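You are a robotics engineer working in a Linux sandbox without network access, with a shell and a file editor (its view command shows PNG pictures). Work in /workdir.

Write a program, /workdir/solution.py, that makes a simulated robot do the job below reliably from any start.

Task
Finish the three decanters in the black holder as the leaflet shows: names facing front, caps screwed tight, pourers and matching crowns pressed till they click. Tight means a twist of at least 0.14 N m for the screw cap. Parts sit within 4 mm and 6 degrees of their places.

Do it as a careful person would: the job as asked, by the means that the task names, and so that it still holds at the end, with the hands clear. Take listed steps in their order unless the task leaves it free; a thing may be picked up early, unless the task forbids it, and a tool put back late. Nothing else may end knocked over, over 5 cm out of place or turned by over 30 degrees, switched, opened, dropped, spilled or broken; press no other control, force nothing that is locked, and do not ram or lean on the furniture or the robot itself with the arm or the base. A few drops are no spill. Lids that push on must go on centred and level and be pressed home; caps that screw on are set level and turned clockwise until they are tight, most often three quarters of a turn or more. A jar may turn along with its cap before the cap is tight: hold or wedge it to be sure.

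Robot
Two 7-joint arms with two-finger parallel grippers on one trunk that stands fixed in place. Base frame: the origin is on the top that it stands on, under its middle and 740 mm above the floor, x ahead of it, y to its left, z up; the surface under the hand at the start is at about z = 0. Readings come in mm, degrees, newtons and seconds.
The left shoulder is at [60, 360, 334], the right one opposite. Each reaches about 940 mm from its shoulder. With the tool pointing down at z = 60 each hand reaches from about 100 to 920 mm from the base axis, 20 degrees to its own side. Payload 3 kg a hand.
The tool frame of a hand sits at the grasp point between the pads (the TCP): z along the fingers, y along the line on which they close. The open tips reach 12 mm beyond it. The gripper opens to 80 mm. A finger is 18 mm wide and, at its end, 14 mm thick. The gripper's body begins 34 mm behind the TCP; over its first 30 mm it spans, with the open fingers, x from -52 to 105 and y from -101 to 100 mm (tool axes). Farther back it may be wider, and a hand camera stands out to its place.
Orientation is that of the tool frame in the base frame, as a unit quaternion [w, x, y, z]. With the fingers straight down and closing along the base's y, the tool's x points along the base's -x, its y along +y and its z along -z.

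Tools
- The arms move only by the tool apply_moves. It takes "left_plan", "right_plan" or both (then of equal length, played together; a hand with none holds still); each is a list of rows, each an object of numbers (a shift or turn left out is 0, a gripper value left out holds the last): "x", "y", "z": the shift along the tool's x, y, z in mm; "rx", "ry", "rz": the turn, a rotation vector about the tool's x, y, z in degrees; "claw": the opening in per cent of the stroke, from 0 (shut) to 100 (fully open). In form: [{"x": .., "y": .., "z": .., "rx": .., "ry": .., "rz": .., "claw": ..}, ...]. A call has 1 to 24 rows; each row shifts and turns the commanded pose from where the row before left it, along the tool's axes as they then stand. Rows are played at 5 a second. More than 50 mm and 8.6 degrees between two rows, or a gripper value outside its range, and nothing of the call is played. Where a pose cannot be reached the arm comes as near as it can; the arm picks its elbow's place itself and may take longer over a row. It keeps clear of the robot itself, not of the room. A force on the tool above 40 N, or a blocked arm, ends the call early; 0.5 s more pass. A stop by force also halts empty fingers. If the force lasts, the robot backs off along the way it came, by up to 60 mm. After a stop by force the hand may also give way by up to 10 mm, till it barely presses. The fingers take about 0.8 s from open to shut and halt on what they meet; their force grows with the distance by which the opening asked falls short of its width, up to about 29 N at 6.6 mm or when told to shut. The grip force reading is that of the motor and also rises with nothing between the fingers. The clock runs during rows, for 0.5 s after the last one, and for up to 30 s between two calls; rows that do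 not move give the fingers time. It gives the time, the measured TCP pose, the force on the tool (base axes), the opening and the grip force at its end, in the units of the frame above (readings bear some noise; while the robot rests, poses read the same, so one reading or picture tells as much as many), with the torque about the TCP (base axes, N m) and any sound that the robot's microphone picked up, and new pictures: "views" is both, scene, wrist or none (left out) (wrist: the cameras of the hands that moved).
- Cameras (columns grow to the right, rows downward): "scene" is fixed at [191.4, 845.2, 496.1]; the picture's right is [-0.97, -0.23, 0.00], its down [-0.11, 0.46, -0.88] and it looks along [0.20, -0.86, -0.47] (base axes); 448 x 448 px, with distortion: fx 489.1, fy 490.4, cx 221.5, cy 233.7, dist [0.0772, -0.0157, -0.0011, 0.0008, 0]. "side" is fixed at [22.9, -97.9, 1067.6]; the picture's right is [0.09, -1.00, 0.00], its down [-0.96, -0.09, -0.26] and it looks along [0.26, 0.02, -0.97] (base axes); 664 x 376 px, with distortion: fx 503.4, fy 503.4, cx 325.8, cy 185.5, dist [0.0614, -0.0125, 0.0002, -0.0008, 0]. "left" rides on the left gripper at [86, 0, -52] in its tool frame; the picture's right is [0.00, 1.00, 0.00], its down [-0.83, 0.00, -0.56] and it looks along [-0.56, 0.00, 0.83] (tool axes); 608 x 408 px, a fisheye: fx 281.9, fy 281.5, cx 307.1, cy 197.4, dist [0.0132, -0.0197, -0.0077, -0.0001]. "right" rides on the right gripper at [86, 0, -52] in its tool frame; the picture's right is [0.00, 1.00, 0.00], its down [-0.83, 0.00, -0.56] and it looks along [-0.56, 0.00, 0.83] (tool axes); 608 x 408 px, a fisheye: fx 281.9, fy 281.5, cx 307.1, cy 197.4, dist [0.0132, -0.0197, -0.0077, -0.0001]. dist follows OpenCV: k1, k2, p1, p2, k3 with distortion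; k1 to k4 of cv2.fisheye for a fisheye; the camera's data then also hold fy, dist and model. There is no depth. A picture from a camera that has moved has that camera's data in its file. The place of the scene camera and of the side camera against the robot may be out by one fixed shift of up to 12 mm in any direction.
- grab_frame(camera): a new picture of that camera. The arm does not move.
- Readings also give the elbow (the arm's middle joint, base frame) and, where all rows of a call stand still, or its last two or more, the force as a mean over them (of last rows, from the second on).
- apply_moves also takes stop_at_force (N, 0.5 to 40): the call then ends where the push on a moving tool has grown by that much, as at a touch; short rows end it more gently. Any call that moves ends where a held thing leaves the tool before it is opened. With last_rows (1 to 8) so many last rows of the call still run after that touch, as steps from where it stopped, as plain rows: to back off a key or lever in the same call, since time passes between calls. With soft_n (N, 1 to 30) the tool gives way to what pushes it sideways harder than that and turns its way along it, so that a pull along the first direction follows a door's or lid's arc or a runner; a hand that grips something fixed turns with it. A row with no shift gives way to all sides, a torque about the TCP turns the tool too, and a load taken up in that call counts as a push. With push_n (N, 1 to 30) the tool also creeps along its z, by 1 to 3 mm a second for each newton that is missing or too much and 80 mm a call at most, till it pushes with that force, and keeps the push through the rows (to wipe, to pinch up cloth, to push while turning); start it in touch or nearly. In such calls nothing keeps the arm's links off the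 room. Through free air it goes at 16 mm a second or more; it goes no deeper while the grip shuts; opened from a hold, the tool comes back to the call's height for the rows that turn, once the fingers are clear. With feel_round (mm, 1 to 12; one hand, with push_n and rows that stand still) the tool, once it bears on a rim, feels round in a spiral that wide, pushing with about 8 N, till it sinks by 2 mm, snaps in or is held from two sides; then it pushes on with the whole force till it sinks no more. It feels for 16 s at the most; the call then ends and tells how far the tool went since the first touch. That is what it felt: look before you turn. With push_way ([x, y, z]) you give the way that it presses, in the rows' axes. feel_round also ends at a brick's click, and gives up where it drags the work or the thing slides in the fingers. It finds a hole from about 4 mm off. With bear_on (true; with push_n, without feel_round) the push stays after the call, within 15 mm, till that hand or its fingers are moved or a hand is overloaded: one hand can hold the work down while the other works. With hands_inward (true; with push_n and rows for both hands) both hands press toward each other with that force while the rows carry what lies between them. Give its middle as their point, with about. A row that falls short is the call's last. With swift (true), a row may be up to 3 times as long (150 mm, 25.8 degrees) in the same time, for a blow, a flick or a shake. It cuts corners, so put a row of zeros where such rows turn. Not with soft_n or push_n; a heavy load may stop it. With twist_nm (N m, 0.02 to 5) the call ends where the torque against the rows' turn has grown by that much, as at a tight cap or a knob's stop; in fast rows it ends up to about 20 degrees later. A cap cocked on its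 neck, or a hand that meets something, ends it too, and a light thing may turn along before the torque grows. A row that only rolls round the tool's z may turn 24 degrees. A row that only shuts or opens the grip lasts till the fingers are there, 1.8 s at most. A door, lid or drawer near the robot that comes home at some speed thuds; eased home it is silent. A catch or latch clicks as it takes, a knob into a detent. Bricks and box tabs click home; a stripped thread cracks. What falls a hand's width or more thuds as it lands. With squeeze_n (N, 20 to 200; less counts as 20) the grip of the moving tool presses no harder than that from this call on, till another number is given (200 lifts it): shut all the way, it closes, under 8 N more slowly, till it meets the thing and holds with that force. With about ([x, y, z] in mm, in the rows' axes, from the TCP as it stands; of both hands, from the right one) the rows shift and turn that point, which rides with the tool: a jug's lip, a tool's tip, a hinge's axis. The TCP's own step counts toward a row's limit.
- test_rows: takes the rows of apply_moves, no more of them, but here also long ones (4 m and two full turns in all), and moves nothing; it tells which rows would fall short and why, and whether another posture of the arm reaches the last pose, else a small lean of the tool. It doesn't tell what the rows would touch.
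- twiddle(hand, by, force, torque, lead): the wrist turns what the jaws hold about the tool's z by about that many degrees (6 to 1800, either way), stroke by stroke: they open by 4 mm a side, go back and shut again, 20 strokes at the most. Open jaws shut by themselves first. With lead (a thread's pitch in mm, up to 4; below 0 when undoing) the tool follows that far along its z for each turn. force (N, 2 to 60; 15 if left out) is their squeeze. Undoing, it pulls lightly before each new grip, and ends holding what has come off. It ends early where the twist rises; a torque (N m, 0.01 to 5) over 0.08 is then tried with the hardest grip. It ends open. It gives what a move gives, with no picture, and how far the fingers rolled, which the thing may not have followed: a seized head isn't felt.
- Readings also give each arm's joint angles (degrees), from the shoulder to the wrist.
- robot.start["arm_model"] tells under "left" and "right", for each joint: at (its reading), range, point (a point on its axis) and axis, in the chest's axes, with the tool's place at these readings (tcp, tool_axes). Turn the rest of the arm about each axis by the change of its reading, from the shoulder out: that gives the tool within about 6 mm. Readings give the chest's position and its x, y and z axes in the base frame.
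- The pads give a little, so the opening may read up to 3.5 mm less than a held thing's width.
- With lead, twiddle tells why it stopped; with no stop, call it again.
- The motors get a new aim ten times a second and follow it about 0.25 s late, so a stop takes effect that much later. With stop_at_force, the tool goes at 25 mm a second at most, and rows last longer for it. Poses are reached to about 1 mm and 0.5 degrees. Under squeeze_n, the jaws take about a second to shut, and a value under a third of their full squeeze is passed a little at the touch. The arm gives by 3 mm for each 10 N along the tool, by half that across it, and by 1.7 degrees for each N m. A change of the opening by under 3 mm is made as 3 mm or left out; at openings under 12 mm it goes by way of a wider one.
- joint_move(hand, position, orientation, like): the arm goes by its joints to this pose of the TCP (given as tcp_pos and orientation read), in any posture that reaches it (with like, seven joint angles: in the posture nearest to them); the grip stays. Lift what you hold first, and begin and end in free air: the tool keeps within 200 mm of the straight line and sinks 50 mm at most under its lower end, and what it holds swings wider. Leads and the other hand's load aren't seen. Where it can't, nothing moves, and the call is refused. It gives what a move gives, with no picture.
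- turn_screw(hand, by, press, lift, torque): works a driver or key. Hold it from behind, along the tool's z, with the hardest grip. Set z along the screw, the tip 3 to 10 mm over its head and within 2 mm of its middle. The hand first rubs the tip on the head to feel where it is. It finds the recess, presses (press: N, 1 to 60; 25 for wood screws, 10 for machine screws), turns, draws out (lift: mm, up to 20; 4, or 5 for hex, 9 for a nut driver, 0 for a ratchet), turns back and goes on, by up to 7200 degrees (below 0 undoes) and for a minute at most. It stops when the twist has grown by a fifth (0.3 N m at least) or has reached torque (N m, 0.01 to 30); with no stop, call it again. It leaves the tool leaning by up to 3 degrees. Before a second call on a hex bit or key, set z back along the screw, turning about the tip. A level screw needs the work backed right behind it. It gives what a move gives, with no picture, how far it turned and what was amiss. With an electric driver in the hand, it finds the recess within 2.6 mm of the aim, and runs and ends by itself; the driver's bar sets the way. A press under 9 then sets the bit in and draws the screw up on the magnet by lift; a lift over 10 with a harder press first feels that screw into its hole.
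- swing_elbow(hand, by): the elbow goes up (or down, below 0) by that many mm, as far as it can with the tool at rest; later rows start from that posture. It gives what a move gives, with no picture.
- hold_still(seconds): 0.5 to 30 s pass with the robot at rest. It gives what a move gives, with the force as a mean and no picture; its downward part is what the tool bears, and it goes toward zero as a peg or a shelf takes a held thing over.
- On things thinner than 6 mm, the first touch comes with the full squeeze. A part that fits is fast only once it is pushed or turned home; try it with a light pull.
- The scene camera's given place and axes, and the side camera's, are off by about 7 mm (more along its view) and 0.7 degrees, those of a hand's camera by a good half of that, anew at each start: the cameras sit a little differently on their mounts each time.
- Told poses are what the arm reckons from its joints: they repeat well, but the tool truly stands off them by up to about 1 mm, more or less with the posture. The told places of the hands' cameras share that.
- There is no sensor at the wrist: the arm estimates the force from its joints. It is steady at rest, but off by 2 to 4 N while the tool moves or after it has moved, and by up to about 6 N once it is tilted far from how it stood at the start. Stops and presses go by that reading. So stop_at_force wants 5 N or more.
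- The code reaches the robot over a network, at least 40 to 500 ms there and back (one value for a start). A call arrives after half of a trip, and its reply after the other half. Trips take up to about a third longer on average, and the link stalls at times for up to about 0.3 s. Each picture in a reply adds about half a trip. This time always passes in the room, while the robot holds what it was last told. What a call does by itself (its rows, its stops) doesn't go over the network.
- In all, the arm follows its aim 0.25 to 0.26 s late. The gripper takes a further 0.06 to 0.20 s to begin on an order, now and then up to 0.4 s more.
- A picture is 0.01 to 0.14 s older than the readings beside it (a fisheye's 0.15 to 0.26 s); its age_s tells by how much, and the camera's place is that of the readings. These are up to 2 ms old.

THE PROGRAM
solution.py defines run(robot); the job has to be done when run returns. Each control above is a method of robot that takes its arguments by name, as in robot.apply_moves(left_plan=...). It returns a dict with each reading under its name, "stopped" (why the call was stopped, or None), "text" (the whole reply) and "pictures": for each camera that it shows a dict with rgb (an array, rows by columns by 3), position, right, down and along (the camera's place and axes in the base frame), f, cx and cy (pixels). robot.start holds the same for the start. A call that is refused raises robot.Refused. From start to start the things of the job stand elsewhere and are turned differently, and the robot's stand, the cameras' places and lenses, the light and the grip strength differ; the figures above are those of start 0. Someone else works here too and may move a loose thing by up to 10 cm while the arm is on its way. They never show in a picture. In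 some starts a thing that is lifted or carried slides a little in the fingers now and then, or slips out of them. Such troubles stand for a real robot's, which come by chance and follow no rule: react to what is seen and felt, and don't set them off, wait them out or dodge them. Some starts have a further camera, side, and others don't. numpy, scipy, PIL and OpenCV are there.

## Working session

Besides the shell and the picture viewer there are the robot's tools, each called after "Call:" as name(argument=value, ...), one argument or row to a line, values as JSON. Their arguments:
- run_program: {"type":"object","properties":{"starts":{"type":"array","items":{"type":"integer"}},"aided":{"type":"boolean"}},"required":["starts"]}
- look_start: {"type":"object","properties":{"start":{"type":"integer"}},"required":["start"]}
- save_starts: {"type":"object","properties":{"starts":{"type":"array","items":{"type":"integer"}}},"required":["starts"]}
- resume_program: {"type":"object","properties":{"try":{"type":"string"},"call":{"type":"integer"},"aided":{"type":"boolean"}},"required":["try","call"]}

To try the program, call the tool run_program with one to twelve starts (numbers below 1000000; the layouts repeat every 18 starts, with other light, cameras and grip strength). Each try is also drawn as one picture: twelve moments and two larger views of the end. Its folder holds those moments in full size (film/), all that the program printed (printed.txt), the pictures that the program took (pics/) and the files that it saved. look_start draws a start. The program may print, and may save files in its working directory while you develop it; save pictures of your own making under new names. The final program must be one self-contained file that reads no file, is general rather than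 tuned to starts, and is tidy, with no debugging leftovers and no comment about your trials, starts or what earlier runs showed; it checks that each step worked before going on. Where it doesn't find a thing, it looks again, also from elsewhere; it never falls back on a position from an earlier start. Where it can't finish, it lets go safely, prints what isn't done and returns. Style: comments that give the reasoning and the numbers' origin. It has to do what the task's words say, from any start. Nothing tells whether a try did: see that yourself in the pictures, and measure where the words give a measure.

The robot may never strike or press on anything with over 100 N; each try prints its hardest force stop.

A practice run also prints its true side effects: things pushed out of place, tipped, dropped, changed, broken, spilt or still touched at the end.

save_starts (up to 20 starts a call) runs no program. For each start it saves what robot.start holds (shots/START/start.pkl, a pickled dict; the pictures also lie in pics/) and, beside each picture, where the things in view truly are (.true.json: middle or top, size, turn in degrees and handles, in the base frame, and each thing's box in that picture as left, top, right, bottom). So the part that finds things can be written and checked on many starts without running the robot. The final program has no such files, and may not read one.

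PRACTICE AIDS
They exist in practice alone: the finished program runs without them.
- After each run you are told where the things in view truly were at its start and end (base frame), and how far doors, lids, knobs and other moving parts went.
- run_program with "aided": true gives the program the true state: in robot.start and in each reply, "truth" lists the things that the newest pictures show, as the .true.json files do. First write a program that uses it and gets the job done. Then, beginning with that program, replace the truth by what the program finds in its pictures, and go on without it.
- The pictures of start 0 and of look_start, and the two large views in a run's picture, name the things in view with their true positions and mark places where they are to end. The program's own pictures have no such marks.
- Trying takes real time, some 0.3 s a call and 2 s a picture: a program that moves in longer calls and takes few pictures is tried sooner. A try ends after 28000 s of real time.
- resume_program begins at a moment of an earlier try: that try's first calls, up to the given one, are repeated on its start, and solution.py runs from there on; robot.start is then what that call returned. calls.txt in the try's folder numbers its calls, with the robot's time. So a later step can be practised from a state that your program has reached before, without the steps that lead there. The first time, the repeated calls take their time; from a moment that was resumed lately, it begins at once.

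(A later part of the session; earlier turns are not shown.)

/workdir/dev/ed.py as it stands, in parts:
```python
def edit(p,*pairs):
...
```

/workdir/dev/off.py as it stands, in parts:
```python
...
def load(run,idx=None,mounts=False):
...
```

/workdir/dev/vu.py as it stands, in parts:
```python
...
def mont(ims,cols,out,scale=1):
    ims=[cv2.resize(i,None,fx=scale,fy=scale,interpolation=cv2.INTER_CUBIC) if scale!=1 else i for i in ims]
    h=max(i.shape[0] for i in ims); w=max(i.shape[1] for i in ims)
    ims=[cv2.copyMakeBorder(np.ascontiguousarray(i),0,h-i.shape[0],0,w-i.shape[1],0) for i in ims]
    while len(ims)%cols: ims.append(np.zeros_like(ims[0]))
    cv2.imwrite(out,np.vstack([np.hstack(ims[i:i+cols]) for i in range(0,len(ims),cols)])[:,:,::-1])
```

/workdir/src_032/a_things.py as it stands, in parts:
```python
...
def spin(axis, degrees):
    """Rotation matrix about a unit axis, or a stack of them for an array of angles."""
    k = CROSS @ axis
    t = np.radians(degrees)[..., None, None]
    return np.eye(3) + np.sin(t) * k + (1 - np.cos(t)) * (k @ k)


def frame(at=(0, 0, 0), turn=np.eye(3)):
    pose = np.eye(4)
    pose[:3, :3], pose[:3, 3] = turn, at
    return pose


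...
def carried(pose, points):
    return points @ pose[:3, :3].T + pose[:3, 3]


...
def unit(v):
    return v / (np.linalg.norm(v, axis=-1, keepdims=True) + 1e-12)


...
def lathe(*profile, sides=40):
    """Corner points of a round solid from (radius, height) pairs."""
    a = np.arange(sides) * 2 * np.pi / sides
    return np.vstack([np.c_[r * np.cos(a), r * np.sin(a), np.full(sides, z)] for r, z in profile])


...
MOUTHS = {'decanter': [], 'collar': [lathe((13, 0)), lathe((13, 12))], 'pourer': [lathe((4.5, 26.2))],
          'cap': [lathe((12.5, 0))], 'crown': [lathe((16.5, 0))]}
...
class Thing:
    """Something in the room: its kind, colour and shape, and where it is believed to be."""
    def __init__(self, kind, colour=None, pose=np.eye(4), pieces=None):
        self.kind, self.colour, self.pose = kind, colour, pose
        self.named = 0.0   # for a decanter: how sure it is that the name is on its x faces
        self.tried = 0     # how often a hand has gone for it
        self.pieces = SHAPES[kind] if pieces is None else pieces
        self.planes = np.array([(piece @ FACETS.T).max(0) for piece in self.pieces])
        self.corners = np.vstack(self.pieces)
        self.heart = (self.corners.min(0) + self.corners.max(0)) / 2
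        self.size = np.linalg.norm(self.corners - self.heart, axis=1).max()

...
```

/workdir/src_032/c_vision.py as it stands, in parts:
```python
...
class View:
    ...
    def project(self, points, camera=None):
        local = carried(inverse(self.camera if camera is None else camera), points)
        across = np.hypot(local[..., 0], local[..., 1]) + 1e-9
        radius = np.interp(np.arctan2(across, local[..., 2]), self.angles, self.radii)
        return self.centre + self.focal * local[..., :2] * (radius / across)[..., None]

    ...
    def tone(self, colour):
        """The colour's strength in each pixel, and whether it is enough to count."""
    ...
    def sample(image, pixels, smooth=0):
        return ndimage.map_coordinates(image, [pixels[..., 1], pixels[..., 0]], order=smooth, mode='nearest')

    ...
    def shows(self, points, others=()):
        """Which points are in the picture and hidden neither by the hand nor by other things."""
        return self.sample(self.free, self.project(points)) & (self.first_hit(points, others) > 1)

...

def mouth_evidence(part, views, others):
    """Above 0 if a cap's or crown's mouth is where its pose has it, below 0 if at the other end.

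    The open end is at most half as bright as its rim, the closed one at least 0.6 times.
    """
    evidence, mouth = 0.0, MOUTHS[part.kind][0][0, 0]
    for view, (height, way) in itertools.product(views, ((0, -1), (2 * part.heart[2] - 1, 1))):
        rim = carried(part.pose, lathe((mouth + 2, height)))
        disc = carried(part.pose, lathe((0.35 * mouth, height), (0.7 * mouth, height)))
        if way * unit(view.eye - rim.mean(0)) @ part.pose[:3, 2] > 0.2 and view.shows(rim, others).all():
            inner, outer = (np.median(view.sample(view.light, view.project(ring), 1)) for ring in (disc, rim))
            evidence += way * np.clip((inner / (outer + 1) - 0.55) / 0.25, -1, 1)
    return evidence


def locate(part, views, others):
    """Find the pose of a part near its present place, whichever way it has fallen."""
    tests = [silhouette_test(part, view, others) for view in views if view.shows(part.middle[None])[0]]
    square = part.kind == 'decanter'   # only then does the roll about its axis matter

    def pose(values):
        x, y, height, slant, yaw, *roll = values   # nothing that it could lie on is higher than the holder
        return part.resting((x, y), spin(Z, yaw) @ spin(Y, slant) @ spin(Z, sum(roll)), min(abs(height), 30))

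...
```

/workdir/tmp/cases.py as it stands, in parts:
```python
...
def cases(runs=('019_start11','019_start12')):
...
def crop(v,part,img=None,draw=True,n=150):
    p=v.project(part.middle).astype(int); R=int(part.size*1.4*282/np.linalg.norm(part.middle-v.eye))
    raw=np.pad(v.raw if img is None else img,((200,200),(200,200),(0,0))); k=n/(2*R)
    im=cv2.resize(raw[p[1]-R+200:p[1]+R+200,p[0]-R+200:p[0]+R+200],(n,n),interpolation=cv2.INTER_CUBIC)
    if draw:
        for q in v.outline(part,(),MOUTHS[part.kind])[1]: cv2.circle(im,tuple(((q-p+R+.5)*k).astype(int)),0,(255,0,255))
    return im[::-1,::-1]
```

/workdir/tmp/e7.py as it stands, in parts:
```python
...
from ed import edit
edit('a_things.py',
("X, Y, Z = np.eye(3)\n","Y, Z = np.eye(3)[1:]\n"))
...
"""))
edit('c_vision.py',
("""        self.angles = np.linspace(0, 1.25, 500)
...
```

```bash
cd /workdir && grep -h -c "examined .* decanter" runs/*/log.txt | paste -sd+ | bc; grep "examined .* decanter" runs/*/log.txt | cut -c1-200 | sed 's/like \(0\...\)[0-9]*/like \1/' ; sed -n 20,40p tmp/cases.py; cat dev/vu.py
```

```text
runs/019_start12/log.txt:examined blue decanter in 3 views: tilt 90 az 6 like 0.76 | at [195.1, 229.2, 26.1] yaw 4.6 true [196.0, 230.0, 26.0] yaw -74.0 tilt 90
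runs/019_start12/log.txt:examined blue decanter in 4 views: tilt 0 az 0 like 0.84 | at [283.1, 437.4, 68.0] yaw -149.4 true [283.0, 437.0, 68.0] yaw -59.0 tilt 0
runs/019_start12/log.txt:examined blue decanter in 4 views: tilt 0 az 0 like 0.85 | at [273.2, 451.5, 68.0] yaw -148.3 true [273.0, 451.0, 68.0] yaw -58.0 tilt 0
runs/020_start11/log.txt:examined green decanter in 4 views: tilt 87 az -150 like 0.47 | at [297.2, 188.7, 29.3] yaw -113.0 true [296.0, 188.0, 33.0] yaw -61.0 tilt 90
runs/020_start11/log.txt:examined green decanter in 4 views: tilt 87 az -150 like 0.47 | at [297.7, 189.2, 29.6] yaw -113.1 true [296.0, 188.0, 33.0] yaw -61.0 tilt 90
runs/020_start11/log.txt:examined green decanter in 4 views: tilt 88 az -151 like 0.50 | at [296.5, 188.4, 28.6] yaw -113.2 true [296.0, 188.0, 33.0] yaw -61.0 tilt 90
runs/020_start11/log.txt:examined green decanter in 4 views: tilt 87 az -151 like 0.51 | at [296.4, 188.8, 29.5] yaw -113.9 true [296.0, 188.0, 33.0] yaw -61.0 tilt 90
runs/020_start11/log.txt:examined green decanter in 4 views: tilt 87 az -151 like 0.46 | at [297.5, 188.7, 29.1] yaw -113.7 true [296.0, 188.0, 33.0] yaw -61.0 tilt 90
runs/020_start11/log.txt:examined green decanter in 4 views: tilt 86 az -151 like 0.51 | at [297.2, 189.6, 30.6] yaw -114.5 true [296.0, 188.0, 33.0] yaw -61.0 tilt 90
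runs/020_start11/log.txt:examined green decanter in 4 views: tilt 87 az -152 like 0.50 | at [296.5, 188.8, 29.6] yaw -114.2 true [296.0, 188.0, 33.0] yaw -61.0 tilt 90
runs/020_start11/log.txt:examined green decanter in 4 views: tilt 87 az -151 like 0.46 | at [296.5, 188.2, 29.8] yaw -114.2 true [296.0, 188.0, 33.0] yaw -61.0 tilt 90
runs/020_start11/log.txt:examined green decanter in 4 views: tilt 86 az -150 like 0.53 | at [297.0, 189.3, 30.0] yaw -113.5 true [296.0, 188.0, 33.0] yaw -61.0 tilt 90
runs/020_start11/log.txt:examined green decanter in 4 views: tilt 87 az -152 like 0.49 | at [296.8, 189.0, 29.6] yaw -114.4 true [296.0, 188.0, 33.0] yaw -61.0 tilt 90
runs/020_start11/log.txt:examined green decanter in 4 views: tilt 86 az -151 like 0.44 | at [297.0, 188.3, 30.1] yaw -114.5 true [296.0, 188.0, 33.0] yaw -61.0 tilt 90
runs/020_start11/log.txt:examined green decanter in 4 views: tilt 87 az -151 like 0.46 | at [297.0, 188.6, 29.5] yaw -114.1 true [296.0, 188.0, 33.0] yaw -61.0 tilt 90
runs/020_start11/log.txt:examined green decanter in 4 views: tilt 87 az -152 like 0.47 | at [296.8, 188.4, 29.2] yaw -114.0 true [296.0, 188.0, 33.0] yaw -61.0 tilt 90
runs/020_start11/log.txt:examined green decanter in 4 views: tilt 87 az -150 like 0.50 | at [296.9, 189.2, 29.5] yaw -113.3 true [296.0, 188.0, 33.0] yaw -61.0 tilt 90
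runs/020_start11/log.txt:examined green decanter in 4 views: tilt 87 az -151 like 0.45 | at [296.8, 188.5, 29.3] yaw -113.3 true [296.0, 188.0, 33.0] yaw -61.0 tilt 90
runs/020_start11/log.txt:examined green decanter in 4 views: tilt 87 az -151 like 0.46 | at [297.4, 188.5, 29.3] yaw -113.7 true [296.0, 188.0, 33.0] yaw -61.0 tilt 90
runs/020_start11/log.txt:examined green decanter in 4 views: tilt 87 az -152 like 0.44 | at [297.3, 188.9, 29.3] yaw -114.1 true [296.0, 188.0, 33.0] yaw -61.0 tilt 90
runs/020_start11/log.txt:examined green decanter in 4 views: tilt 87 az -152 like 0.45 | at [297.5, 189.0, 29.0] yaw -113.8 true [296.0, 188.0, 33.0] yaw -61.0 tilt 90
runs/020_start11/log.txt:examined green decanter in 4 views: tilt 86 az -151 like 0.45 | at [297.2, 188.9, 29.9] yaw -113.9 true [296.0, 188.0, 33.0] yaw -61.0 tilt 90
runs/020_start11/log.txt:examined green decanter in 4 views: tilt 87 az -151 like 0.44 | at [297.3, 188.3, 29.7] yaw -113.8 true [296.0, 188.0, 33.0] yaw -61.0 tilt 90
runs/020_start11/log.txt:examined green decanter in 4 views: tilt 87 az -152 like 0.42 | at [297.1, 188.1, 28.9] yaw -113.8 true [296.0, 188.0, 33.0] yaw -61.0 tilt 90
runs/020_start11/log.txt:examined green decanter in 4 views: tilt 87 az -151 like 0.42 | at [296.6, 187.7, 29.7] yaw -114.1 true [296.0, 188.0, 33.0] yaw -61.0 tilt 90
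runs/020_start11/log.txt:examined green decanter in 4 views: tilt 86 az -151 like 0.41 | at [297.2, 188.3, 30.1] yaw -114.4 true [296.0, 188.0, 33.0] yaw -61.0 tilt 90
runs/020_start11/log.txt:examined green decanter in 4 views: tilt 88 az -151 like 0.44 | at [297.6, 189.0, 28.3] yaw -112.7 true [296.0, 188.0, 33.0] yaw -61.0 tilt 90
runs/020_start11/log.txt:examined green decanter in 4 views: tilt 87 az -151 like 0.49 | at [296.6, 189.2, 29.4] yaw -113.5 true [296.0, 188.0, 33.0] yaw -61.0 tilt 90
runs/020_start11/log.txt:examined green decanter in 4 views: tilt 87 az -152 like 0.45 | at [297.4, 189.0, 29.5] yaw -114.2 true [296.0, 188.0, 33.0] yaw -61.0 tilt 90
runs/020_start11/log.txt:examined green decanter in 4 views: tilt 87 az -150 like 0.47 | at [297.2, 189.1, 29.1] yaw -113.0 true [296.0, 188.0, 33.0] yaw -61.0 tilt 90
runs/020_start11/log.txt:examined green decanter in 4 views: tilt 87 az -151 like 0.58 | at [297.1, 189.9, 29.5] yaw -113.5 true [296.0, 188.0, 33.0] yaw -61.0 tilt 90
runs/020_start11/log.txt:examined green decanter in 4 views: tilt 87 az -150 like 0.47 | at [297.1, 188.9, 29.4] yaw -113.2 true [296.0, 188.0, 33.0] yaw -61.0 tilt 90
runs/020_start11/log.txt:examined green decanter in 4 views: tilt 87 az -151 like 0.45 | at [296.5, 188.4, 29.5] yaw -113.8 true [296.0, 188.0, 33.0] yaw -61.0 tilt 90
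runs/020_start11/log.txt:examined green decanter in 4 views: tilt 87 az -151 like 0.53 | at [297.5, 189.7, 29.8] yaw -114.2 true [296.0, 188.0, 33.0] yaw -61.0 tilt 90
runs/020_start11/log.txt:examined green decanter in 4 views: tilt 87 az -151 like 0.51 | at [297.2, 189.3, 29.1] yaw -113.5 true [296.0, 188.0, 33.0] yaw -61.0 tilt 90
runs/020_start11/log.txt:examined green decanter in 4 views: tilt 87 az -151 like 0.41 | at [297.1, 188.2, 29.8] yaw -113.9 true [296.0, 188.0, 33.0] yaw -61.0 tilt 90
runs/020_start11/log.txt:examined green decanter in 4 views: tilt 87 az -151 like 0.48 | at [297.0, 189.3, 29.9] yaw -113.7 true [296.0, 188.0, 33.0] yaw -61.0 tilt 90
runs/020_start11/log.txt:examined green decanter in 4 views: tilt 86 az -151 like 0.42 | at [297.1, 188.7, 30.5] yaw -114.3 true [296.0, 188.0, 33.0] yaw -61.0 tilt 90
runs/020_start11/log.txt:examined green decanter in 4 views: tilt 87 az -151 like 0.43 | at [297.3, 188.9, 29.6] yaw -113.8 true [296.0, 188.0, 33.0] yaw -61.0 tilt 90
runs/020_start11/log.txt:examined green decanter in 4 views: tilt 87 az -151 like 0.43 | at [297.6, 188.8, 29.4] yaw -114.0 true [296.0, 188.0, 33.0] yaw -61.0 tilt 90
runs/020_start11/log.txt:examined green decanter in 4 views: tilt 87 az -150 like 0.48 | at [297.5, 189.2, 29.2] yaw -113.0 true [296.0, 188.0, 33.0] yaw -61.0 tilt 90
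runs/020_start11/log.txt:examined green decanter in 4 views: tilt 87 az -151 like 0.58 | at [296.0, 189.0, 29.1] yaw -113.0 true [296.0, 188.0, 33.0] yaw -61.0 tilt 90
runs/020_start12/log.txt:examined green decanter in 4 views: tilt 90 az 179 like 0.74 | at [410.3, 242.6, 26.1] yaw 126.5 true [409.0, 244.0, 26.0] yaw -90.0 tilt 90
runs/020_start12/log.txt:examined red decanter in 4 views: tilt 0 az 0 like 0.90 | at [364.0, 304.1, 68.0] yaw 123.7 true [364.0, 304.0, 68.0] yaw 33.0 tilt 0
runs/020_start12/log.txt:examined red decanter in 4 views: tilt 0 az 0 like 0.93 | at [284.8, 365.6, 68.0] yaw 149.7 true [285.0, 366.0, 68.0] yaw 59.0 tilt 0
runs/020_start12/log.txt:examined green decanter in 4 views: tilt 0 az 0 like 0.86 | at [460.9, 395.6, 68.0] yaw -121.2 true [461.0, 396.0, 68.0] yaw 150.0 tilt 0
runs/020_start12/log.txt:examined green decanter in 4 views: tilt 0 az 0 like 0.68 | at [468.7, 408.5, 68.0] yaw 87.4 true [469.0, 408.0, 68.0] yaw 175.0 tilt 0
runs/020_start26/log.txt:examined green decanter in 4 views: tilt 90 az 131 like 0.78 | at [404.8, 257.6, 25.8] yaw 98.3 true [404.0, 258.0, 26.0] yaw -139.0 tilt 90
runs/020_start26/log.txt:examined green decanter in 4 views: tilt 90 az 130 like 0.77 | at [405.4, 257.8, 25.9] yaw 97.8 true [404.0, 258.0, 26.0] yaw -139.0 tilt 90
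runs/020_start26/log.txt:examined green decanter in 4 views: tilt 90 az 130 like 0.78 | at [405.6, 257.9, 25.9] yaw 97.4 true [405.0, 258.0, 26.0] yaw -140.0 tilt 90
runs/020_start26/log.txt:examined green decanter in 4 views: tilt 90 az 130 like 0.78 | at [406.0, 257.0, 25.9] yaw 97.5 true [405.0, 257.0, 26.0] yaw -140.0 tilt 90
runs/020_start26/log.txt:examined green decanter in 4 views: tilt 90 az 130 like 0.79 | at [405.7, 256.6, 25.8] yaw 97.5 true [405.0, 257.0, 26.0] yaw -140.0 tilt 90
runs/020_start26/log.txt:examined red decanter in 3 views: tilt 0 az 0 like 0.93 | at [290.9, 412.4, 68.0] yaw -144.4 true [291.0, 412.0, 68.0] yaw -55.0 tilt 0
runs/020_start26/log.txt:examined green decanter in 4 views: tilt 90 az 130 like 0.77 | at [405.2, 256.8, 25.8] yaw 97.6 true [405.0, 257.0, 26.0] yaw -140.0 tilt 90
runs/020_start26/log.txt:examined green decanter in 4 views: tilt 90 az 130 like 0.77 | at [405.8, 256.2, 25.9] yaw 97.2 true [405.0, 257.0, 26.0] yaw -140.0 tilt 90
runs/020_start27/log.txt:examined green decanter in 4 views: tilt 83 az -109 like 0.75 | at [316.0, 264.3, 33.1] yaw -87.0 true [316.0, 263.0, 35.0] yaw -109.0 tilt 82
runs/020_start27/log.txt:examined green decanter in 4 views: tilt 0 az 0 like 0.86 | at [425.9, 282.6, 68.0] yaw -150.1 true [426.0, 283.0, 68.0] yaw 120.0 tilt 0
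runs/020_start27/log.txt:examined green decanter in 4 views: tilt 0 az 0 like 0.77 | at [422.0, 284.7, 68.0] yaw -154.9 true [422.0, 286.0, 68.0] yaw 115.0 tilt 0
runs/020_start27/log.txt:examined blue decanter in 2 views: tilt 0 az 0 like 0.69 | at [225.6, 333.6, 68.0] yaw 86.1 true [226.0, 334.0, 68.0] yaw 176.0 tilt 0
runs/020_start28/log.txt:examined green decanter in 4 views: tilt 0 az 0 like 0.75 | at [343.3, 273.0, 68.0] yaw -160.1 true [343.0, 273.0, 68.0] yaw -70.0 tilt 0
runs/020_start28/log.txt:examined green decanter in 4 views: tilt 87 az -114 like 0.61 | at [330.0, 242.7, 29.3] yaw -88.3 true [330.0, 240.0, 33.0] yaw -25.0 tilt 90
runs/020_start28/log.txt:examined blue decanter in 2 views: tilt 0 az 0 like 0.83 | at [135.1, 228.6, 68.0] yaw -136.9 true [135.0, 228.0, 68.0] yaw -47.0 tilt 0
runs/020_start28/log.txt:examined green decanter in 4 views: tilt 87 az -114 like 0.59 | at [329.3, 242.2, 29.7] yaw -88.4 true [330.0, 240.0, 33.0] yaw -25.0 tilt 90
runs/020_start28/log.txt:examined green decanter in 4 views: tilt 88 az -113 like 0.59 | at [329.1, 242.9, 28.6] yaw -87.4 true [330.0, 240.0, 33.0] yaw -25.0 tilt 90
runs/020_start28/log.txt:examined green decanter in 4 views: tilt 87 az -114 like 0.60 | at [330.1, 242.3, 29.5] yaw -88.4 true [330.0, 240.0, 33.0] yaw -25.0 tilt 90
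runs/020_start28/log.txt:examined green decanter in 4 views: tilt 87 az -113 like 0.59 | at [329.2, 242.0, 29.0] yaw -87.6 true [330.0, 240.0, 33.0] yaw -25.0 tilt 90
runs/020_start28/log.txt:examined green decanter in 4 views: tilt 87 az -113 like 0.58 | at [329.0, 242.0, 29.6] yaw -88.0 true [330.0, 240.0, 33.0] yaw -25.0 tilt 90
runs/020_start28/log.txt:examined green decanter in 4 views: tilt 87 az -114 like 0.62 | at [329.6, 241.7, 28.7] yaw -88.3 true [330.0, 240.0, 33.0] yaw -25.0 tilt 90
runs/020_start28/log.txt:examined green decanter in 4 views: tilt 87 az -114 like 0.61 | at [329.5, 242.4, 29.1] yaw -87.9 true [330.0, 240.0, 33.0] yaw -25.0 tilt 90
runs/020_start28/log.txt:examined green decanter in 4 views: tilt 87 az -113 like 0.57 | at [328.6, 241.8, 29.3] yaw -87.7 true [330.0, 240.0, 33.0] yaw -25.0 tilt 90
runs/020_start28/log.txt:examined green decanter in 4 views: tilt 87 az -114 like 0.57 | at [330.0, 242.3, 29.3] yaw -88.0 true [330.0, 240.0, 33.0] yaw -25.0 tilt 90
runs/020_start28/log.txt:examined green decanter in 4 views: tilt 87 az -114 like 0.59 | at [329.0, 242.6, 29.3] yaw -88.1 true [330.0, 240.0, 33.0] yaw -25.0 tilt 90
runs/020_start31/log.txt:examined blue decanter in 4 views: tilt 0 az 0 like 0.85 | at [273.3, 221.4, 68.0] yaw -152.1 true [273.0, 220.0, 68.0] yaw -62.0 tilt 0
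runs/020_start31/log.txt:examined green decanter in 4 views: tilt 86 az -169 like 0.64 | at [319.5, 169.0, 30.3] yaw -125.6 true [319.0, 168.0, 33.0] yaw -80.0 tilt 90
runs/020_start31/log.txt:examined green decanter in 4 views: tilt 86 az -169 like 0.65 | at [319.9, 169.2, 30.7] yaw -125.9 true [319.0, 168.0, 33.0] yaw -80.0 tilt 90
runs/020_start31/log.txt:examined green decanter in 4 views: tilt 86 az -170 like 0.63 | at [319.3, 168.6, 30.3] yaw -126.1 true [319.0, 168.0, 33.0] yaw -80.0 tilt 90
runs/020_start31/log.txt:examined green decanter in 4 views: tilt 86 az -171 like 0.64 | at [319.5, 168.6, 30.3] yaw -126.8 true [319.0, 168.0, 33.0] yaw -80.0 tilt 90
runs/020_start31/log.txt:examined green decanter in 4 views: tilt 87 az -170 like 0.64 | at [319.3, 168.0, 29.7] yaw -125.5 true [319.0, 168.0, 33.0] yaw -80.0 tilt 90
runs/025_start27/log.txt:examined red decanter in 4 views: tilt 0 az 0 like 0.84 | at [479.2, 395.3, 68.0] yaw -171.3 true [479.0, 395.0, 68.0] yaw -81.0 tilt 0
runs/025_start27/log.txt:examined red decanter in 4 views: tilt 90 az -120 like 0.91 | at [432.4, 300.6, 33.8] yaw -57.7 true [432.0, 301.0, 33.0] yaw -29.0 tilt 90
runs/025_start27/log.txt:examined red decanter in 4 views: tilt 0 az 0 like 0.90 | at [335.9, 453.9, 68.0] yaw -135.1 true [336.0, 454.0, 68.0] yaw 135.0 tilt 0
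runs/027_start44/log.txt:examined blue decanter in 2 views: tilt 90 az 120 like 0.81 | at [139.1, 196.6, 26.1] yaw 91.4 true [138.0, 196.0, 26.0] yaw -158.0 tilt 90
runs/027_start44/log.txt:examined red decanter in 4 views: tilt 0 az 0 like 0.84 | at [366.4, 370.5, 68.0] yaw -171.0 true [367.0, 370.0, 68.0] yaw -81.0 tilt 0
runs/028_start66/log.txt:examined blue decanter in 3 views: tilt 0 az 0 like 0.68 | at [155.9, 179.7, 68.0] yaw 83.8 true [156.0, 180.0, 68.0] yaw 174.0 tilt 0
runs/029_start11/log.txt:examined red decanter in 4 views: tilt 0 az 0 like 0.92 | at [481.1, 304.9, 68.0] yaw -147.0 true [481.0, 305.0, 68.0] yaw -57.0 tilt 0
runs/029_start28/log.txt:examined red decanter in 4 views: tilt 9 az -130 like 0.84 | at [288.5, 64.0, 77.5] yaw 98.0 true [288.0, 63.0, 81.0] yaw -90.0 tilt 9
runs/029_start3/log.txt:examined red decanter in 4 views: tilt 0 az 0 like 0.87 | at [271.9, 475.5, 68.0] yaw -178.5 true [272.0, 476.0, 68.0] yaw 92.0 tilt 0
runs/029_start3/log.txt:examined red decanter in 4 views: tilt 0 az 0 like 0.84 | at [272.7, 433.3, 68.0] yaw -178.3 true [272.0, 434.0, 68.0] yaw 92.0 tilt 0
runs/029_start44/log.txt:examined blue decanter in 2 views: tilt 91 az 115 like 0.80 | at [178.2, 223.6, 26.3] yaw 87.1 true [178.0, 224.0, 26.0] yaw 24.0 tilt 90
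runs/029_start44/log.txt:examined red decanter in 4 views: tilt 0 az 0 like 0.85 | at [367.9, 370.7, 68.0] yaw -172.1 true [368.0, 371.0, 68.0] yaw -81.0 tilt 0
runs/029_start44/log.txt:examined blue decanter in 4 views: tilt 90 az -31 like 0.85 | at [334.4, 319.3, 25.9] yaw -24.3 true [335.0, 319.0, 26.0] yaw -121.0 tilt 90
runs/029_start44/log.txt:examined blue decanter in 4 views: tilt 0 az 0 like 0.74 | at [335.1, 365.0, 68.0] yaw 179.3 true [335.0, 365.0, 68.0] yaw 90.0 tilt 0
runs/030_start11/log.txt:examined red decanter in 4 views: tilt 90 az -13 like 0.76 | at [586.4, 282.9, 33.8] yaw 24.8 true [586.0, 283.0, 33.0] yaw -102.0 tilt 90
runs/030_start11/log.txt:examined red decanter in 4 views: tilt 90 az -13 like 0.87 | at [586.0, 280.5, 33.8] yaw 24.6 true [586.0, 280.0, 33.0] yaw -103.0 tilt 90
runs/030_start11/log.txt:examined red decanter in 4 views: tilt 90 az -12 like 0.85 | at [590.2, 303.3, 26.0] yaw -9.2 true [590.0, 303.0, 26.0] yaw -101.0 tilt 90
runs/030_start11/log.txt:examined red decanter in 4 views: tilt 90 az -0 like 0.89 | at [470.5, -489.5, 26.0] yaw -0.0 true [471.0, -490.0, 26.0] yaw -90.0 tilt 90
runs/030_start11/log.txt:examined red decanter in 4 views: tilt 0 az 0 like 0.83 | at [514.8, -496.7, 68.0] yaw -90.2 true [515.0, -496.0, 68.0] yaw -180.0 tilt 0
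runs/030_start11/log.txt:examined red decanter in 4 views: tilt 0 az 0 like 0.84 | at [336.7, 319.0, 68.0] yaw -166.1 true [336.0, 320.0, 68.0] yaw -75.0 tilt 0
runs/030_start11/log.txt:examined red decanter in 4 views: tilt 90 az 61 like 0.85 | at [385.8, 404.0, 33.8] yaw 81.3 true [386.0, 405.0, 33.0] yaw -30.0 tilt 90
runs/030_start11/log.txt:examined red decanter in 4 views: tilt 0 az 0 like 0.91 | at [382.7, 408.3, 68.0] yaw 135.9 true [383.0, 409.0, 68.0] yaw 45.0 tilt 0
runs/030_start44/log.txt:examined red decanter in 4 views: tilt 0 az 0 like 0.84 | at [367.0, 346.4, 68.0] yaw -171.5 true [367.0, 346.0, 68.0] yaw -82.0 tilt 0
runs/030_start52/log.txt:examined red decanter in 4 views: tilt 0 az 0 like 0.88 | at [351.8, 235.5, 68.0] yaw -162.2 true [353.0, 236.0, 68.0] yaw -71.0 tilt 0
runs/030_start52/log.txt:examined red decanter in 4 views: tilt 0 az 0 like 0.88 | at [350.9, 234.6, 68.0] yaw -161.9 true [352.0, 235.0, 68.0] yaw -70.0 tilt 0
runs/032_start73/log.txt:examined green decanter in 4 views: tilt 90 az -173 like 0.78 | at [292.6, 305.6, 26.0] yaw -64.7 true [291.0, 305.0, 26.0] yaw -82.0 tilt 90
runs/032_start73/log.txt:examined blue decanter in 3 views: tilt 0 az 0 like 0.83 | at [217.5, 343.1, 68.0] yaw 98.2 true [217.0, 343.0, 68.0] yaw -176.0 tilt 0
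runs/032_start73/log.txt:examined green decanter in 4 views: tilt 90 az 60 like 0.82 | at [426.3, 419.2, 25.9] yaw 46.8 true [426.0, 420.0, 26.0] yaw 151.0 tilt 90
runs/032_start73/log.txt:examined green decanter in 4 views: tilt 0 az 0 like 0.70 | at [470.0, 420.1, 68.0] yaw 178.5 true [470.0, 420.0, 68.0] yaw -90.0 tilt 0
runs/032_start74/log.txt:examined red decanter in 4 views: tilt 0 az 0 like 0.84 | at [308.8, 298.9, 68.0] yaw -168.9 true [309.0, 299.0, 68.0] yaw -79.0 tilt 0
runs/032_start74/log.txt:examined red decanter in 4 views: tilt 0 az 0 like 0.83 | at [312.9, 257.0, 68.0] yaw -171.5 true [313.0, 257.0, 68.0] yaw -81.0 tilt 0
runs/032_start78/log.txt:examined green decanter in 4 views: tilt 90 az -19 like 0.72 | at [425.6, 152.8, 25.9] yaw -14.9 true [427.0, 152.0, 26.0] yaw -109.0 tilt 90
runs/032_start78/log.txt:examined red decanter in 4 views: tilt 91 az 177 like 0.90 | at [235.1, 321.0, 26.4] yaw 124.7 true [234.0, 321.0, 26.0] yaw -67.0 tilt 90
runs/032_start78/log.txt:examined green decanter in 4 views: tilt 0 az 0 like 0.70 | at [429.4, 459.2, 68.0] yaw 179.6 true [429.0, 459.0, 68.0] yaw 90.0 tilt 0
runs/032_start78/log.txt:examined red decanter in 4 views: tilt 90 az -30 like 0.87 | at [333.8, 324.8, 26.0] yaw -23.4 true [334.0, 325.0, 26.0] yaw 150.0 tilt 90
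runs/032_start78/log.txt:examined red decanter in 4 views: tilt 0 az 0 like 0.84 | at [335.5, 369.9, 68.0] yaw 90.1 true [335.0, 370.0, 68.0] yaw 180.0 tilt 0
runs/032_start79/log.txt:examined blue decanter in 2 views: tilt 0 az 0 like 0.73 | at [159.2, 218.2, 68.0] yaw 111.2 true [159.0, 219.0, 68.0] yaw -158.0 tilt 0
runs/032_start80/log.txt:examined green decanter in 4 views: tilt 0 az 0 like 0.89 | at [399.6, 191.2, 68.0] yaw 132.9 true [399.0, 192.0, 68.0] yaw -138.0 tilt 0
runs/032_start80/log.txt:examined blue decanter in 2 views: tilt 0 az 0 like 0.72 | at [167.0, 236.1, 68.0] yaw -109.7 true [167.0, 236.0, 68.0] yaw -19.0 tilt 0
runs/034_start76/log.txt:examined red decanter in 4 views: tilt 70 az -12 like 0.86 | at [224.5, 183.0, 46.8] yaw 67.6 true [197.0, 188.0, 36.0] yaw 79.0 tilt 110
runs/034_start76/log.txt:examined red decanter in 4 views: tilt 0 az 32 like 0.88 | at [340.0, 412.2, 98.1] yaw 33.1
runs/034_start76/log.txt:examined red decanter in 4 views: tilt 1 az 31 like 0.89 | at [340.0, 411.7, 98.2] yaw 33.5
runs/034_start76/log.txt:examined red decanter in 4 views: tilt 180 az -117 like 0.89 | at [340.0, 411.7, 68.1] yaw 0.2
runs/034_start76/log.txt:examined red decanter in 4 views: tilt 179 az -115 like 0.92 | at [339.8, 411.3, 68.2] yaw 0.9
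runs/034_start76/log.txt:examined red decanter in 4 views: tilt 179 az -120 like 0.91 | at [339.7, 411.2, 68.2] yaw 0.7
runs/034_start76/log.txt:examined red decanter in 4 views: tilt 179 az -113 like 0.90 | at [339.8, 411.3, 68.2] yaw 1.1
runs/034_start76/log.txt:examined red decanter in 4 views: tilt 0 az -148 like 0.90 | at [340.2, 412.3, 98.0] yaw 33.0
runs/034_start76/log.txt:examined red decanter in 4 views: tilt 180 az -109 like 0.90 | at [340.2, 412.1, 68.1] yaw 0.3
runs/034_start76/log.txt:examined red decanter in 4 views: tilt 180 az -114 like 0.91 | at [340.2, 411.9, 68.1] yaw 0.2
runs/034_start83/log.txt:examined red decanter in 4 views: tilt 90 az -80 like 0.84 | at [469.0, 181.3, 26.3] yaw -62.6 true [469.0, 180.0, 26.0] yaw 99.0 tilt 90
runs/034_start83/log.txt:examined red decanter in 4 views: tilt 90 az -70 like 0.87 | at [477.3, 184.5, 25.9] yaw -53.9 true [477.0, 184.0, 26.0] yaw 109.0 tilt 90
runs/034_start83/log.txt:examined red decanter in 4 views: tilt 90 az -60 like 0.90 | at [483.3, 188.8, 26.0] yaw -46.7 true [484.0, 189.0, 26.0] yaw 120.0 tilt 90
runs/034_start83/log.txt:examined red decanter in 4 views: tilt 90 az -60 like 0.86 | at [379.0, 230.7, 25.9] yaw -46.3 true [380.0, 230.0, 26.0] yaw 120.0 tilt 90
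runs/034_start83/log.txt:examined red decanter in 4 views: tilt 0 az 0 like 0.83 | at [336.6, 318.9, 68.0] yaw 88.6 true [336.0, 319.0, 68.0] yaw -180.0 tilt 0
runs/034_start85/log.txt:examined red decanter in 4 views: tilt 0 az 0 like 0.86 | at [325.6, 261.2, 68.0] yaw -98.6 true [326.0, 260.0, 68.0] yaw -9.0 tilt 0
def crop(v,part,img=None,draw=True,n=150):
    p=v.project(part.middle).astype(int); R=int(part.size*1.4*282/np.linalg.norm(part.middle-v.eye))
    raw=np.pad(v.raw if img is None else img,((200,200),(200,200),(0,0))); k=n/(2*R)
    im=cv2.resize(raw[p[1]-R+200:p[1]+R+200,p[0]-R+200:p[0]+R+200],(n,n),interpolation=cv2.INTER_CUBIC)
    if draw:
        for q in v.outline(part,(),MOUTHS[part.kind])[1]: cv2.circle(im,tuple(((q-p+R+.5)*k).astype(int)),0,(255,0,255))
    return im[::-1,::-1]
import numpy as np, cv2, pickle, json, sys, os
def loadpic(path):
    if path.endswith('.pkl'):
        r=pickle.load(open(path,'rb')); return list(r['pictures'].values())[0]
    p=json.load(open(path[:-4]+'.json'))
    p={k:(np.array(v) if isinstance(v,list) else v) for k,v in p.items()}
    p['rgb']=cv2.imread(path)[:,:,::-1].copy(); return p
def project(p,X):
    d=np.asarray(X,float)-p['position']
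    x,y,z=d@p['right'],d@p['down'],d@p['along']
    k=p['dist']
    if p['model']=='fisheye':
        r=np.hypot(x,y); t=np.arctan2(r,z); t2=t*t
        td=t*(1+t2*(k[0]+t2*(k[1]+t2*(k[2]+t2*k[3])))); s=td/np.maximum(r,1e-9)
        return np.stack([p['cx']+p['f']*x*s,p['cy']+p['fy']*y*s],-1)
    a,b=x/z,y/z; r2=a*a+b*b; g=1+r2*(k[0]+r2*(k[1]+r2*k[4]))
    return np.stack([p['cx']+p['f']*(a*g+2*k[2]*a*b+k[3]*(r2+2*a*a)),p['cy']+p['fy']*(b*g+k[2]*(r2+2*b*b)+2*k[3]*a*b)],-1)
def plane(p,o,u,v,w,h,s):
    a,b=np.meshgrid((np.arange(int(w*s))+.5)/s,(np.arange(int(h*s))+.5)/s)
    X=np.array(o,float)+a[...,None]*np.array(u,float)+b[...,None]*np.array(v,float)
    uv=project(p,X).astype(np.float32)
    return cv2.remap(p['rgb'],uv[...,0],uv[...,1],cv2.INTER_CUBIC)
def mont(ims,cols,out,scale=1):
    ims=[cv2.resize(i,None,fx=scale,fy=scale,interpolation=cv2.INTER_CUBIC) if scale!=1 else i for i in ims]
    h=max(i.shape[0] for i in ims); w=max(i.shape[1] for i in ims)
    ims=[cv2.copyMakeBorder(np.ascontiguousarray(i),0,h-i.shape[0],0,w-i.shape[1],0) for i in ims]
    while len(ims)%cols: ims.append(np.zeros_like(ims[0]))
    cv2.imwrite(out,np.vstack([np.hstack(ims[i:i+cols]) for i in range(0,len(ims),cols)])[:,:,::-1])bash: bc: command not found
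```

```bash
cd /workdir && cat > tmp/end1.py <<'E'
exec(open('tmp/cases.py').read())
ims=[]
for idx,at in (([27,28,29,30],(205,186,-28)),([32,33,34,35],(340,412,10))):
    arms,V=load('034_start76',idx,True); p=Thing('decanter','red',frame(at))
    ims+=[crop(v,p,draw=False,n=300) for v in V]
mont(ims,4,'tmp/a.png')
E
python3 tmp/end1.py
```

```text
(no output)
```

View /workdir/tmp/a.png

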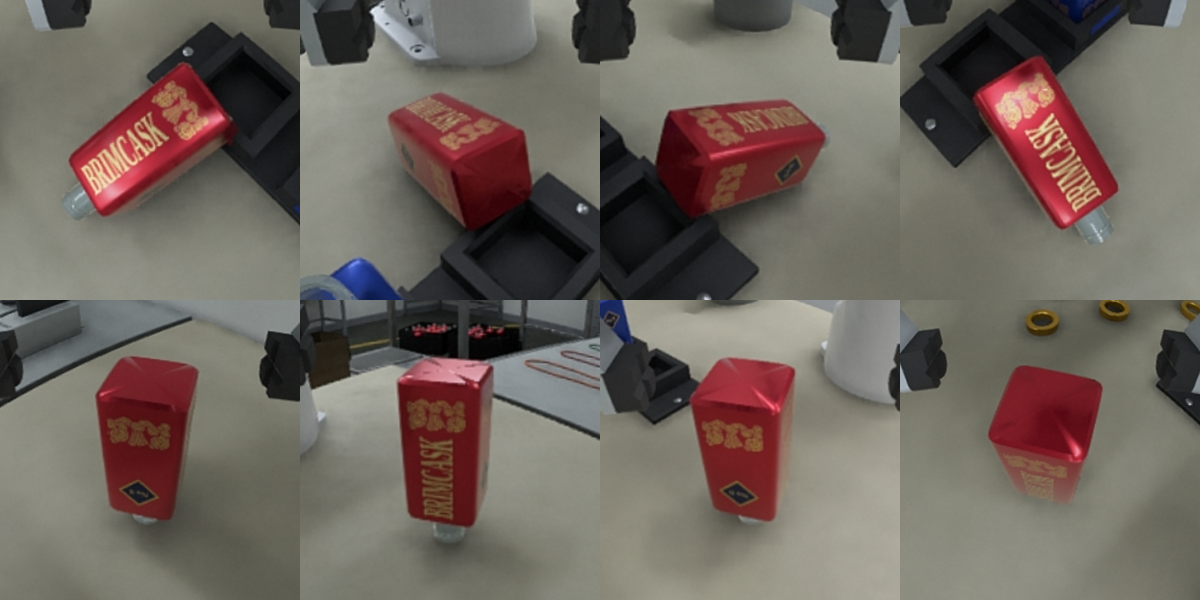

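```bash
cd /workdir && python3 - <<'E'
import sys; sys.path.insert(0,'dev'); from ed import edit
edit('c_vision.py',(('def mouth_evidence','def locate'),'''def end_evidence(part, views, others):
    """Above 0 if a part's two ends are as its pose has them, below 0 if they are swapped.

    A cap's or crown's open end is at most half as bright as its rim, the closed one at least
    0.6 times. A decanter's foot is coloured in its middle, where the other end has the glass neck.
    """
    evidence, mouth = 0.0, MOUTHS[part.kind][0][0, 0] if MOUTHS[part.kind] else 10
    for view, (height, way) in itertools.product(views, ((0, -1), (part.length - 1, 1))):
        rim = carried(part.pose, lathe((mouth + 2, height)))
        disc = carried(part.pose, lathe((0.35 * mouth, height), (0.7 * mouth, height)))
        if way * unit(view.eye - rim.mean(0)) @ part.pose[:3, 2] < 0.2 or not view.shows(rim, others).all():
            continue
        if part.kind == 'decanter':
            evidence += way * (1 - 2 * view.sample(view.tone(part.colour)[1], view.project(disc)).mean())
        else:
            inner, outer = (np.median(view.sample(view.light, view.project(ring), 1)) for ring in (disc, rim))
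            evidence += way * np.clip((inner / (outer + 1) - 0.55) / 0.25, -1, 1)
    return evidence


'''))
edit('a_things.py',('''        self.size = np.linalg''','''        self.length = self.pieces[0][:, 2].max()   # of its body
        self.size = np.linalg'''))
E
cat > tmp/end2.py <<'E'
exec(open('tmp/cases.py').read())
seen=set()
for f in sorted(glob.glob('runs/0[23]*/log.txt')):
    run=f.split('/')[1]; vs=[]
    for l in open(f):
        m=re.match(r'   \. view (\d+)',l)
        if m: vs.append(int(m[1]))
        m=re.match(r'examined (\w+) decanter in (\d+) views: tilt (\d+) az (\S+).*\| at (\[.*?\])',l)
        if m and int(m[2]):
            at=np.array(eval(m[5])); key=(run,m[1],tuple((at//15)),int(m[3])//20)
            if key in seen: continue
            seen.add(key)
            try: arms,V=load(run,vs[-int(m[2]):],True)
            except Exception as e: continue
            if not V: continue
            turn=spin(Z,float(m[4]))@spin(Y,float(m[3])); p=Thing('decanter',m[1]); p.pose=frame(at-turn@p.heart,turn)
            others=[Thing(k,cc,q) for k,cc,q in V[0].d['things'] if not (k=='decanter' and cc==m[1])]
            a=end_evidence(p,V,others); p.pose=p.pose@frame(107*Z,spin(Y,180)); b=end_evidence(p,V,others)
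            print(run,m[1],m[2],'tilt',m[3],f'{a:.1f} {b:.1f}')
E
python3 tmp/end2.py | column -c 200
```

```text
bash: column: command not found
Exception ignored on flushing sys.stdout:
BrokenPipeError: [Errno 32] Broken pipe
```

```bash
cd /workdir && python3 tmp/end2.py | paste - - - 
```

```text
020_start11 green 4 tilt 87 2.0 -2.0	020_start11 green 4 tilt 86 2.0 -2.0	020_start12 green 4 tilt 90 1.9 -1.2
020_start12 red 4 tilt 0 3.2 -3.3	020_start12 red 4 tilt 0 2.6 -1.9	020_start12 green 4 tilt 0 4.0 -4.0
020_start12 green 4 tilt 0 4.0 -4.0	020_start26 green 4 tilt 90 1.0 -1.0	020_start26 green 4 tilt 90 1.0 -1.0
020_start26 red 3 tilt 0 2.1 -1.9	020_start27 green 4 tilt 83 2.4 -1.6	020_start27 green 4 tilt 0 3.0 -3.0
020_start27 blue 2 tilt 0 0.7 0.2	020_start28 green 4 tilt 0 3.9 -3.8	020_start28 green 4 tilt 87 1.9 -1.7
020_start28 blue 2 tilt 0 0.8 -0.4	020_start28 green 4 tilt 87 2.0 -2.0	020_start31 blue 4 tilt 0 1.5 -0.7
020_start31 green 4 tilt 86 1.8 -1.0	020_start31 green 4 tilt 87 1.9 -1.5	025_start27 red 4 tilt 0 3.8 -3.8
025_start27 red 4 tilt 90 2.0 -2.0	025_start27 red 4 tilt 0 2.7 -2.4	027_start44 blue 2 tilt 90 1.0 -1.0
027_start44 red 4 tilt 0 3.3 -3.0	028_start66 blue 3 tilt 0 1.4 -1.0	029_start11 red 4 tilt 0 4.0 -4.0
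029_start28 red 4 tilt 9 2.3 -1.5	029_start3 red 4 tilt 0 4.0 -4.0	029_start3 red 4 tilt 0 4.0 -4.0
029_start44 blue 2 tilt 91 1.0 -1.0	029_start44 red 4 tilt 0 3.3 -3.1	029_start44 blue 4 tilt 90 1.0 -1.0
029_start44 blue 4 tilt 0 2.0 -2.2	030_start11 red 4 tilt 90 1.0 -1.0	030_start11 red 4 tilt 90 1.0 -1.0
030_start11 red 4 tilt 90 1.0 -1.0	030_start11 red 4 tilt 0 2.0 -1.8	030_start11 red 4 tilt 0 2.4 -2.0
030_start11 red 4 tilt 90 2.0 -2.0	030_start11 red 4 tilt 0 3.4 -3.1	030_start44 red 4 tilt 0 3.3 -3.2
030_start52 red 4 tilt 0 3.1 -2.9	032_start73 green 4 tilt 90 1.0 -0.9	032_start73 blue 3 tilt 0 0.5 0.2
032_start73 green 4 tilt 90 2.0 -2.0	032_start73 green 4 tilt 0 4.0 -4.0	032_start74 red 4 tilt 0 3.5 -3.7
032_start74 red 4 tilt 0 3.4 -3.4	032_start78 green 4 tilt 90 2.0 -1.9	032_start78 red 4 tilt 91 2.0 -2.0
032_start78 green 4 tilt 0 3.8 -3.8	032_start78 red 4 tilt 90 1.0 -1.0	032_start78 red 4 tilt 0 1.7 -1.7
032_start79 blue 2 tilt 0 1.6 -1.5	032_start80 green 4 tilt 0 4.0 -4.0	032_start80 blue 2 tilt 0 1.8 -1.2
034_start76 red 4 tilt 70 -2.0 2.0	034_start76 red 4 tilt 0 -4.0 4.0	034_start76 red 4 tilt 180 4.0 -4.0
034_start76 red 4 tilt 179 4.0 -4.0	034_start83 red 4 tilt 90 3.0 -3.0	034_start83 red 4 tilt 90 1.0 -1.0
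034_start83 red 4 tilt 90 1.0 -1.0	034_start83 red 4 tilt 0 2.2 -2.4	034_start85 red 4 tilt 0 3.4 -3.1
```

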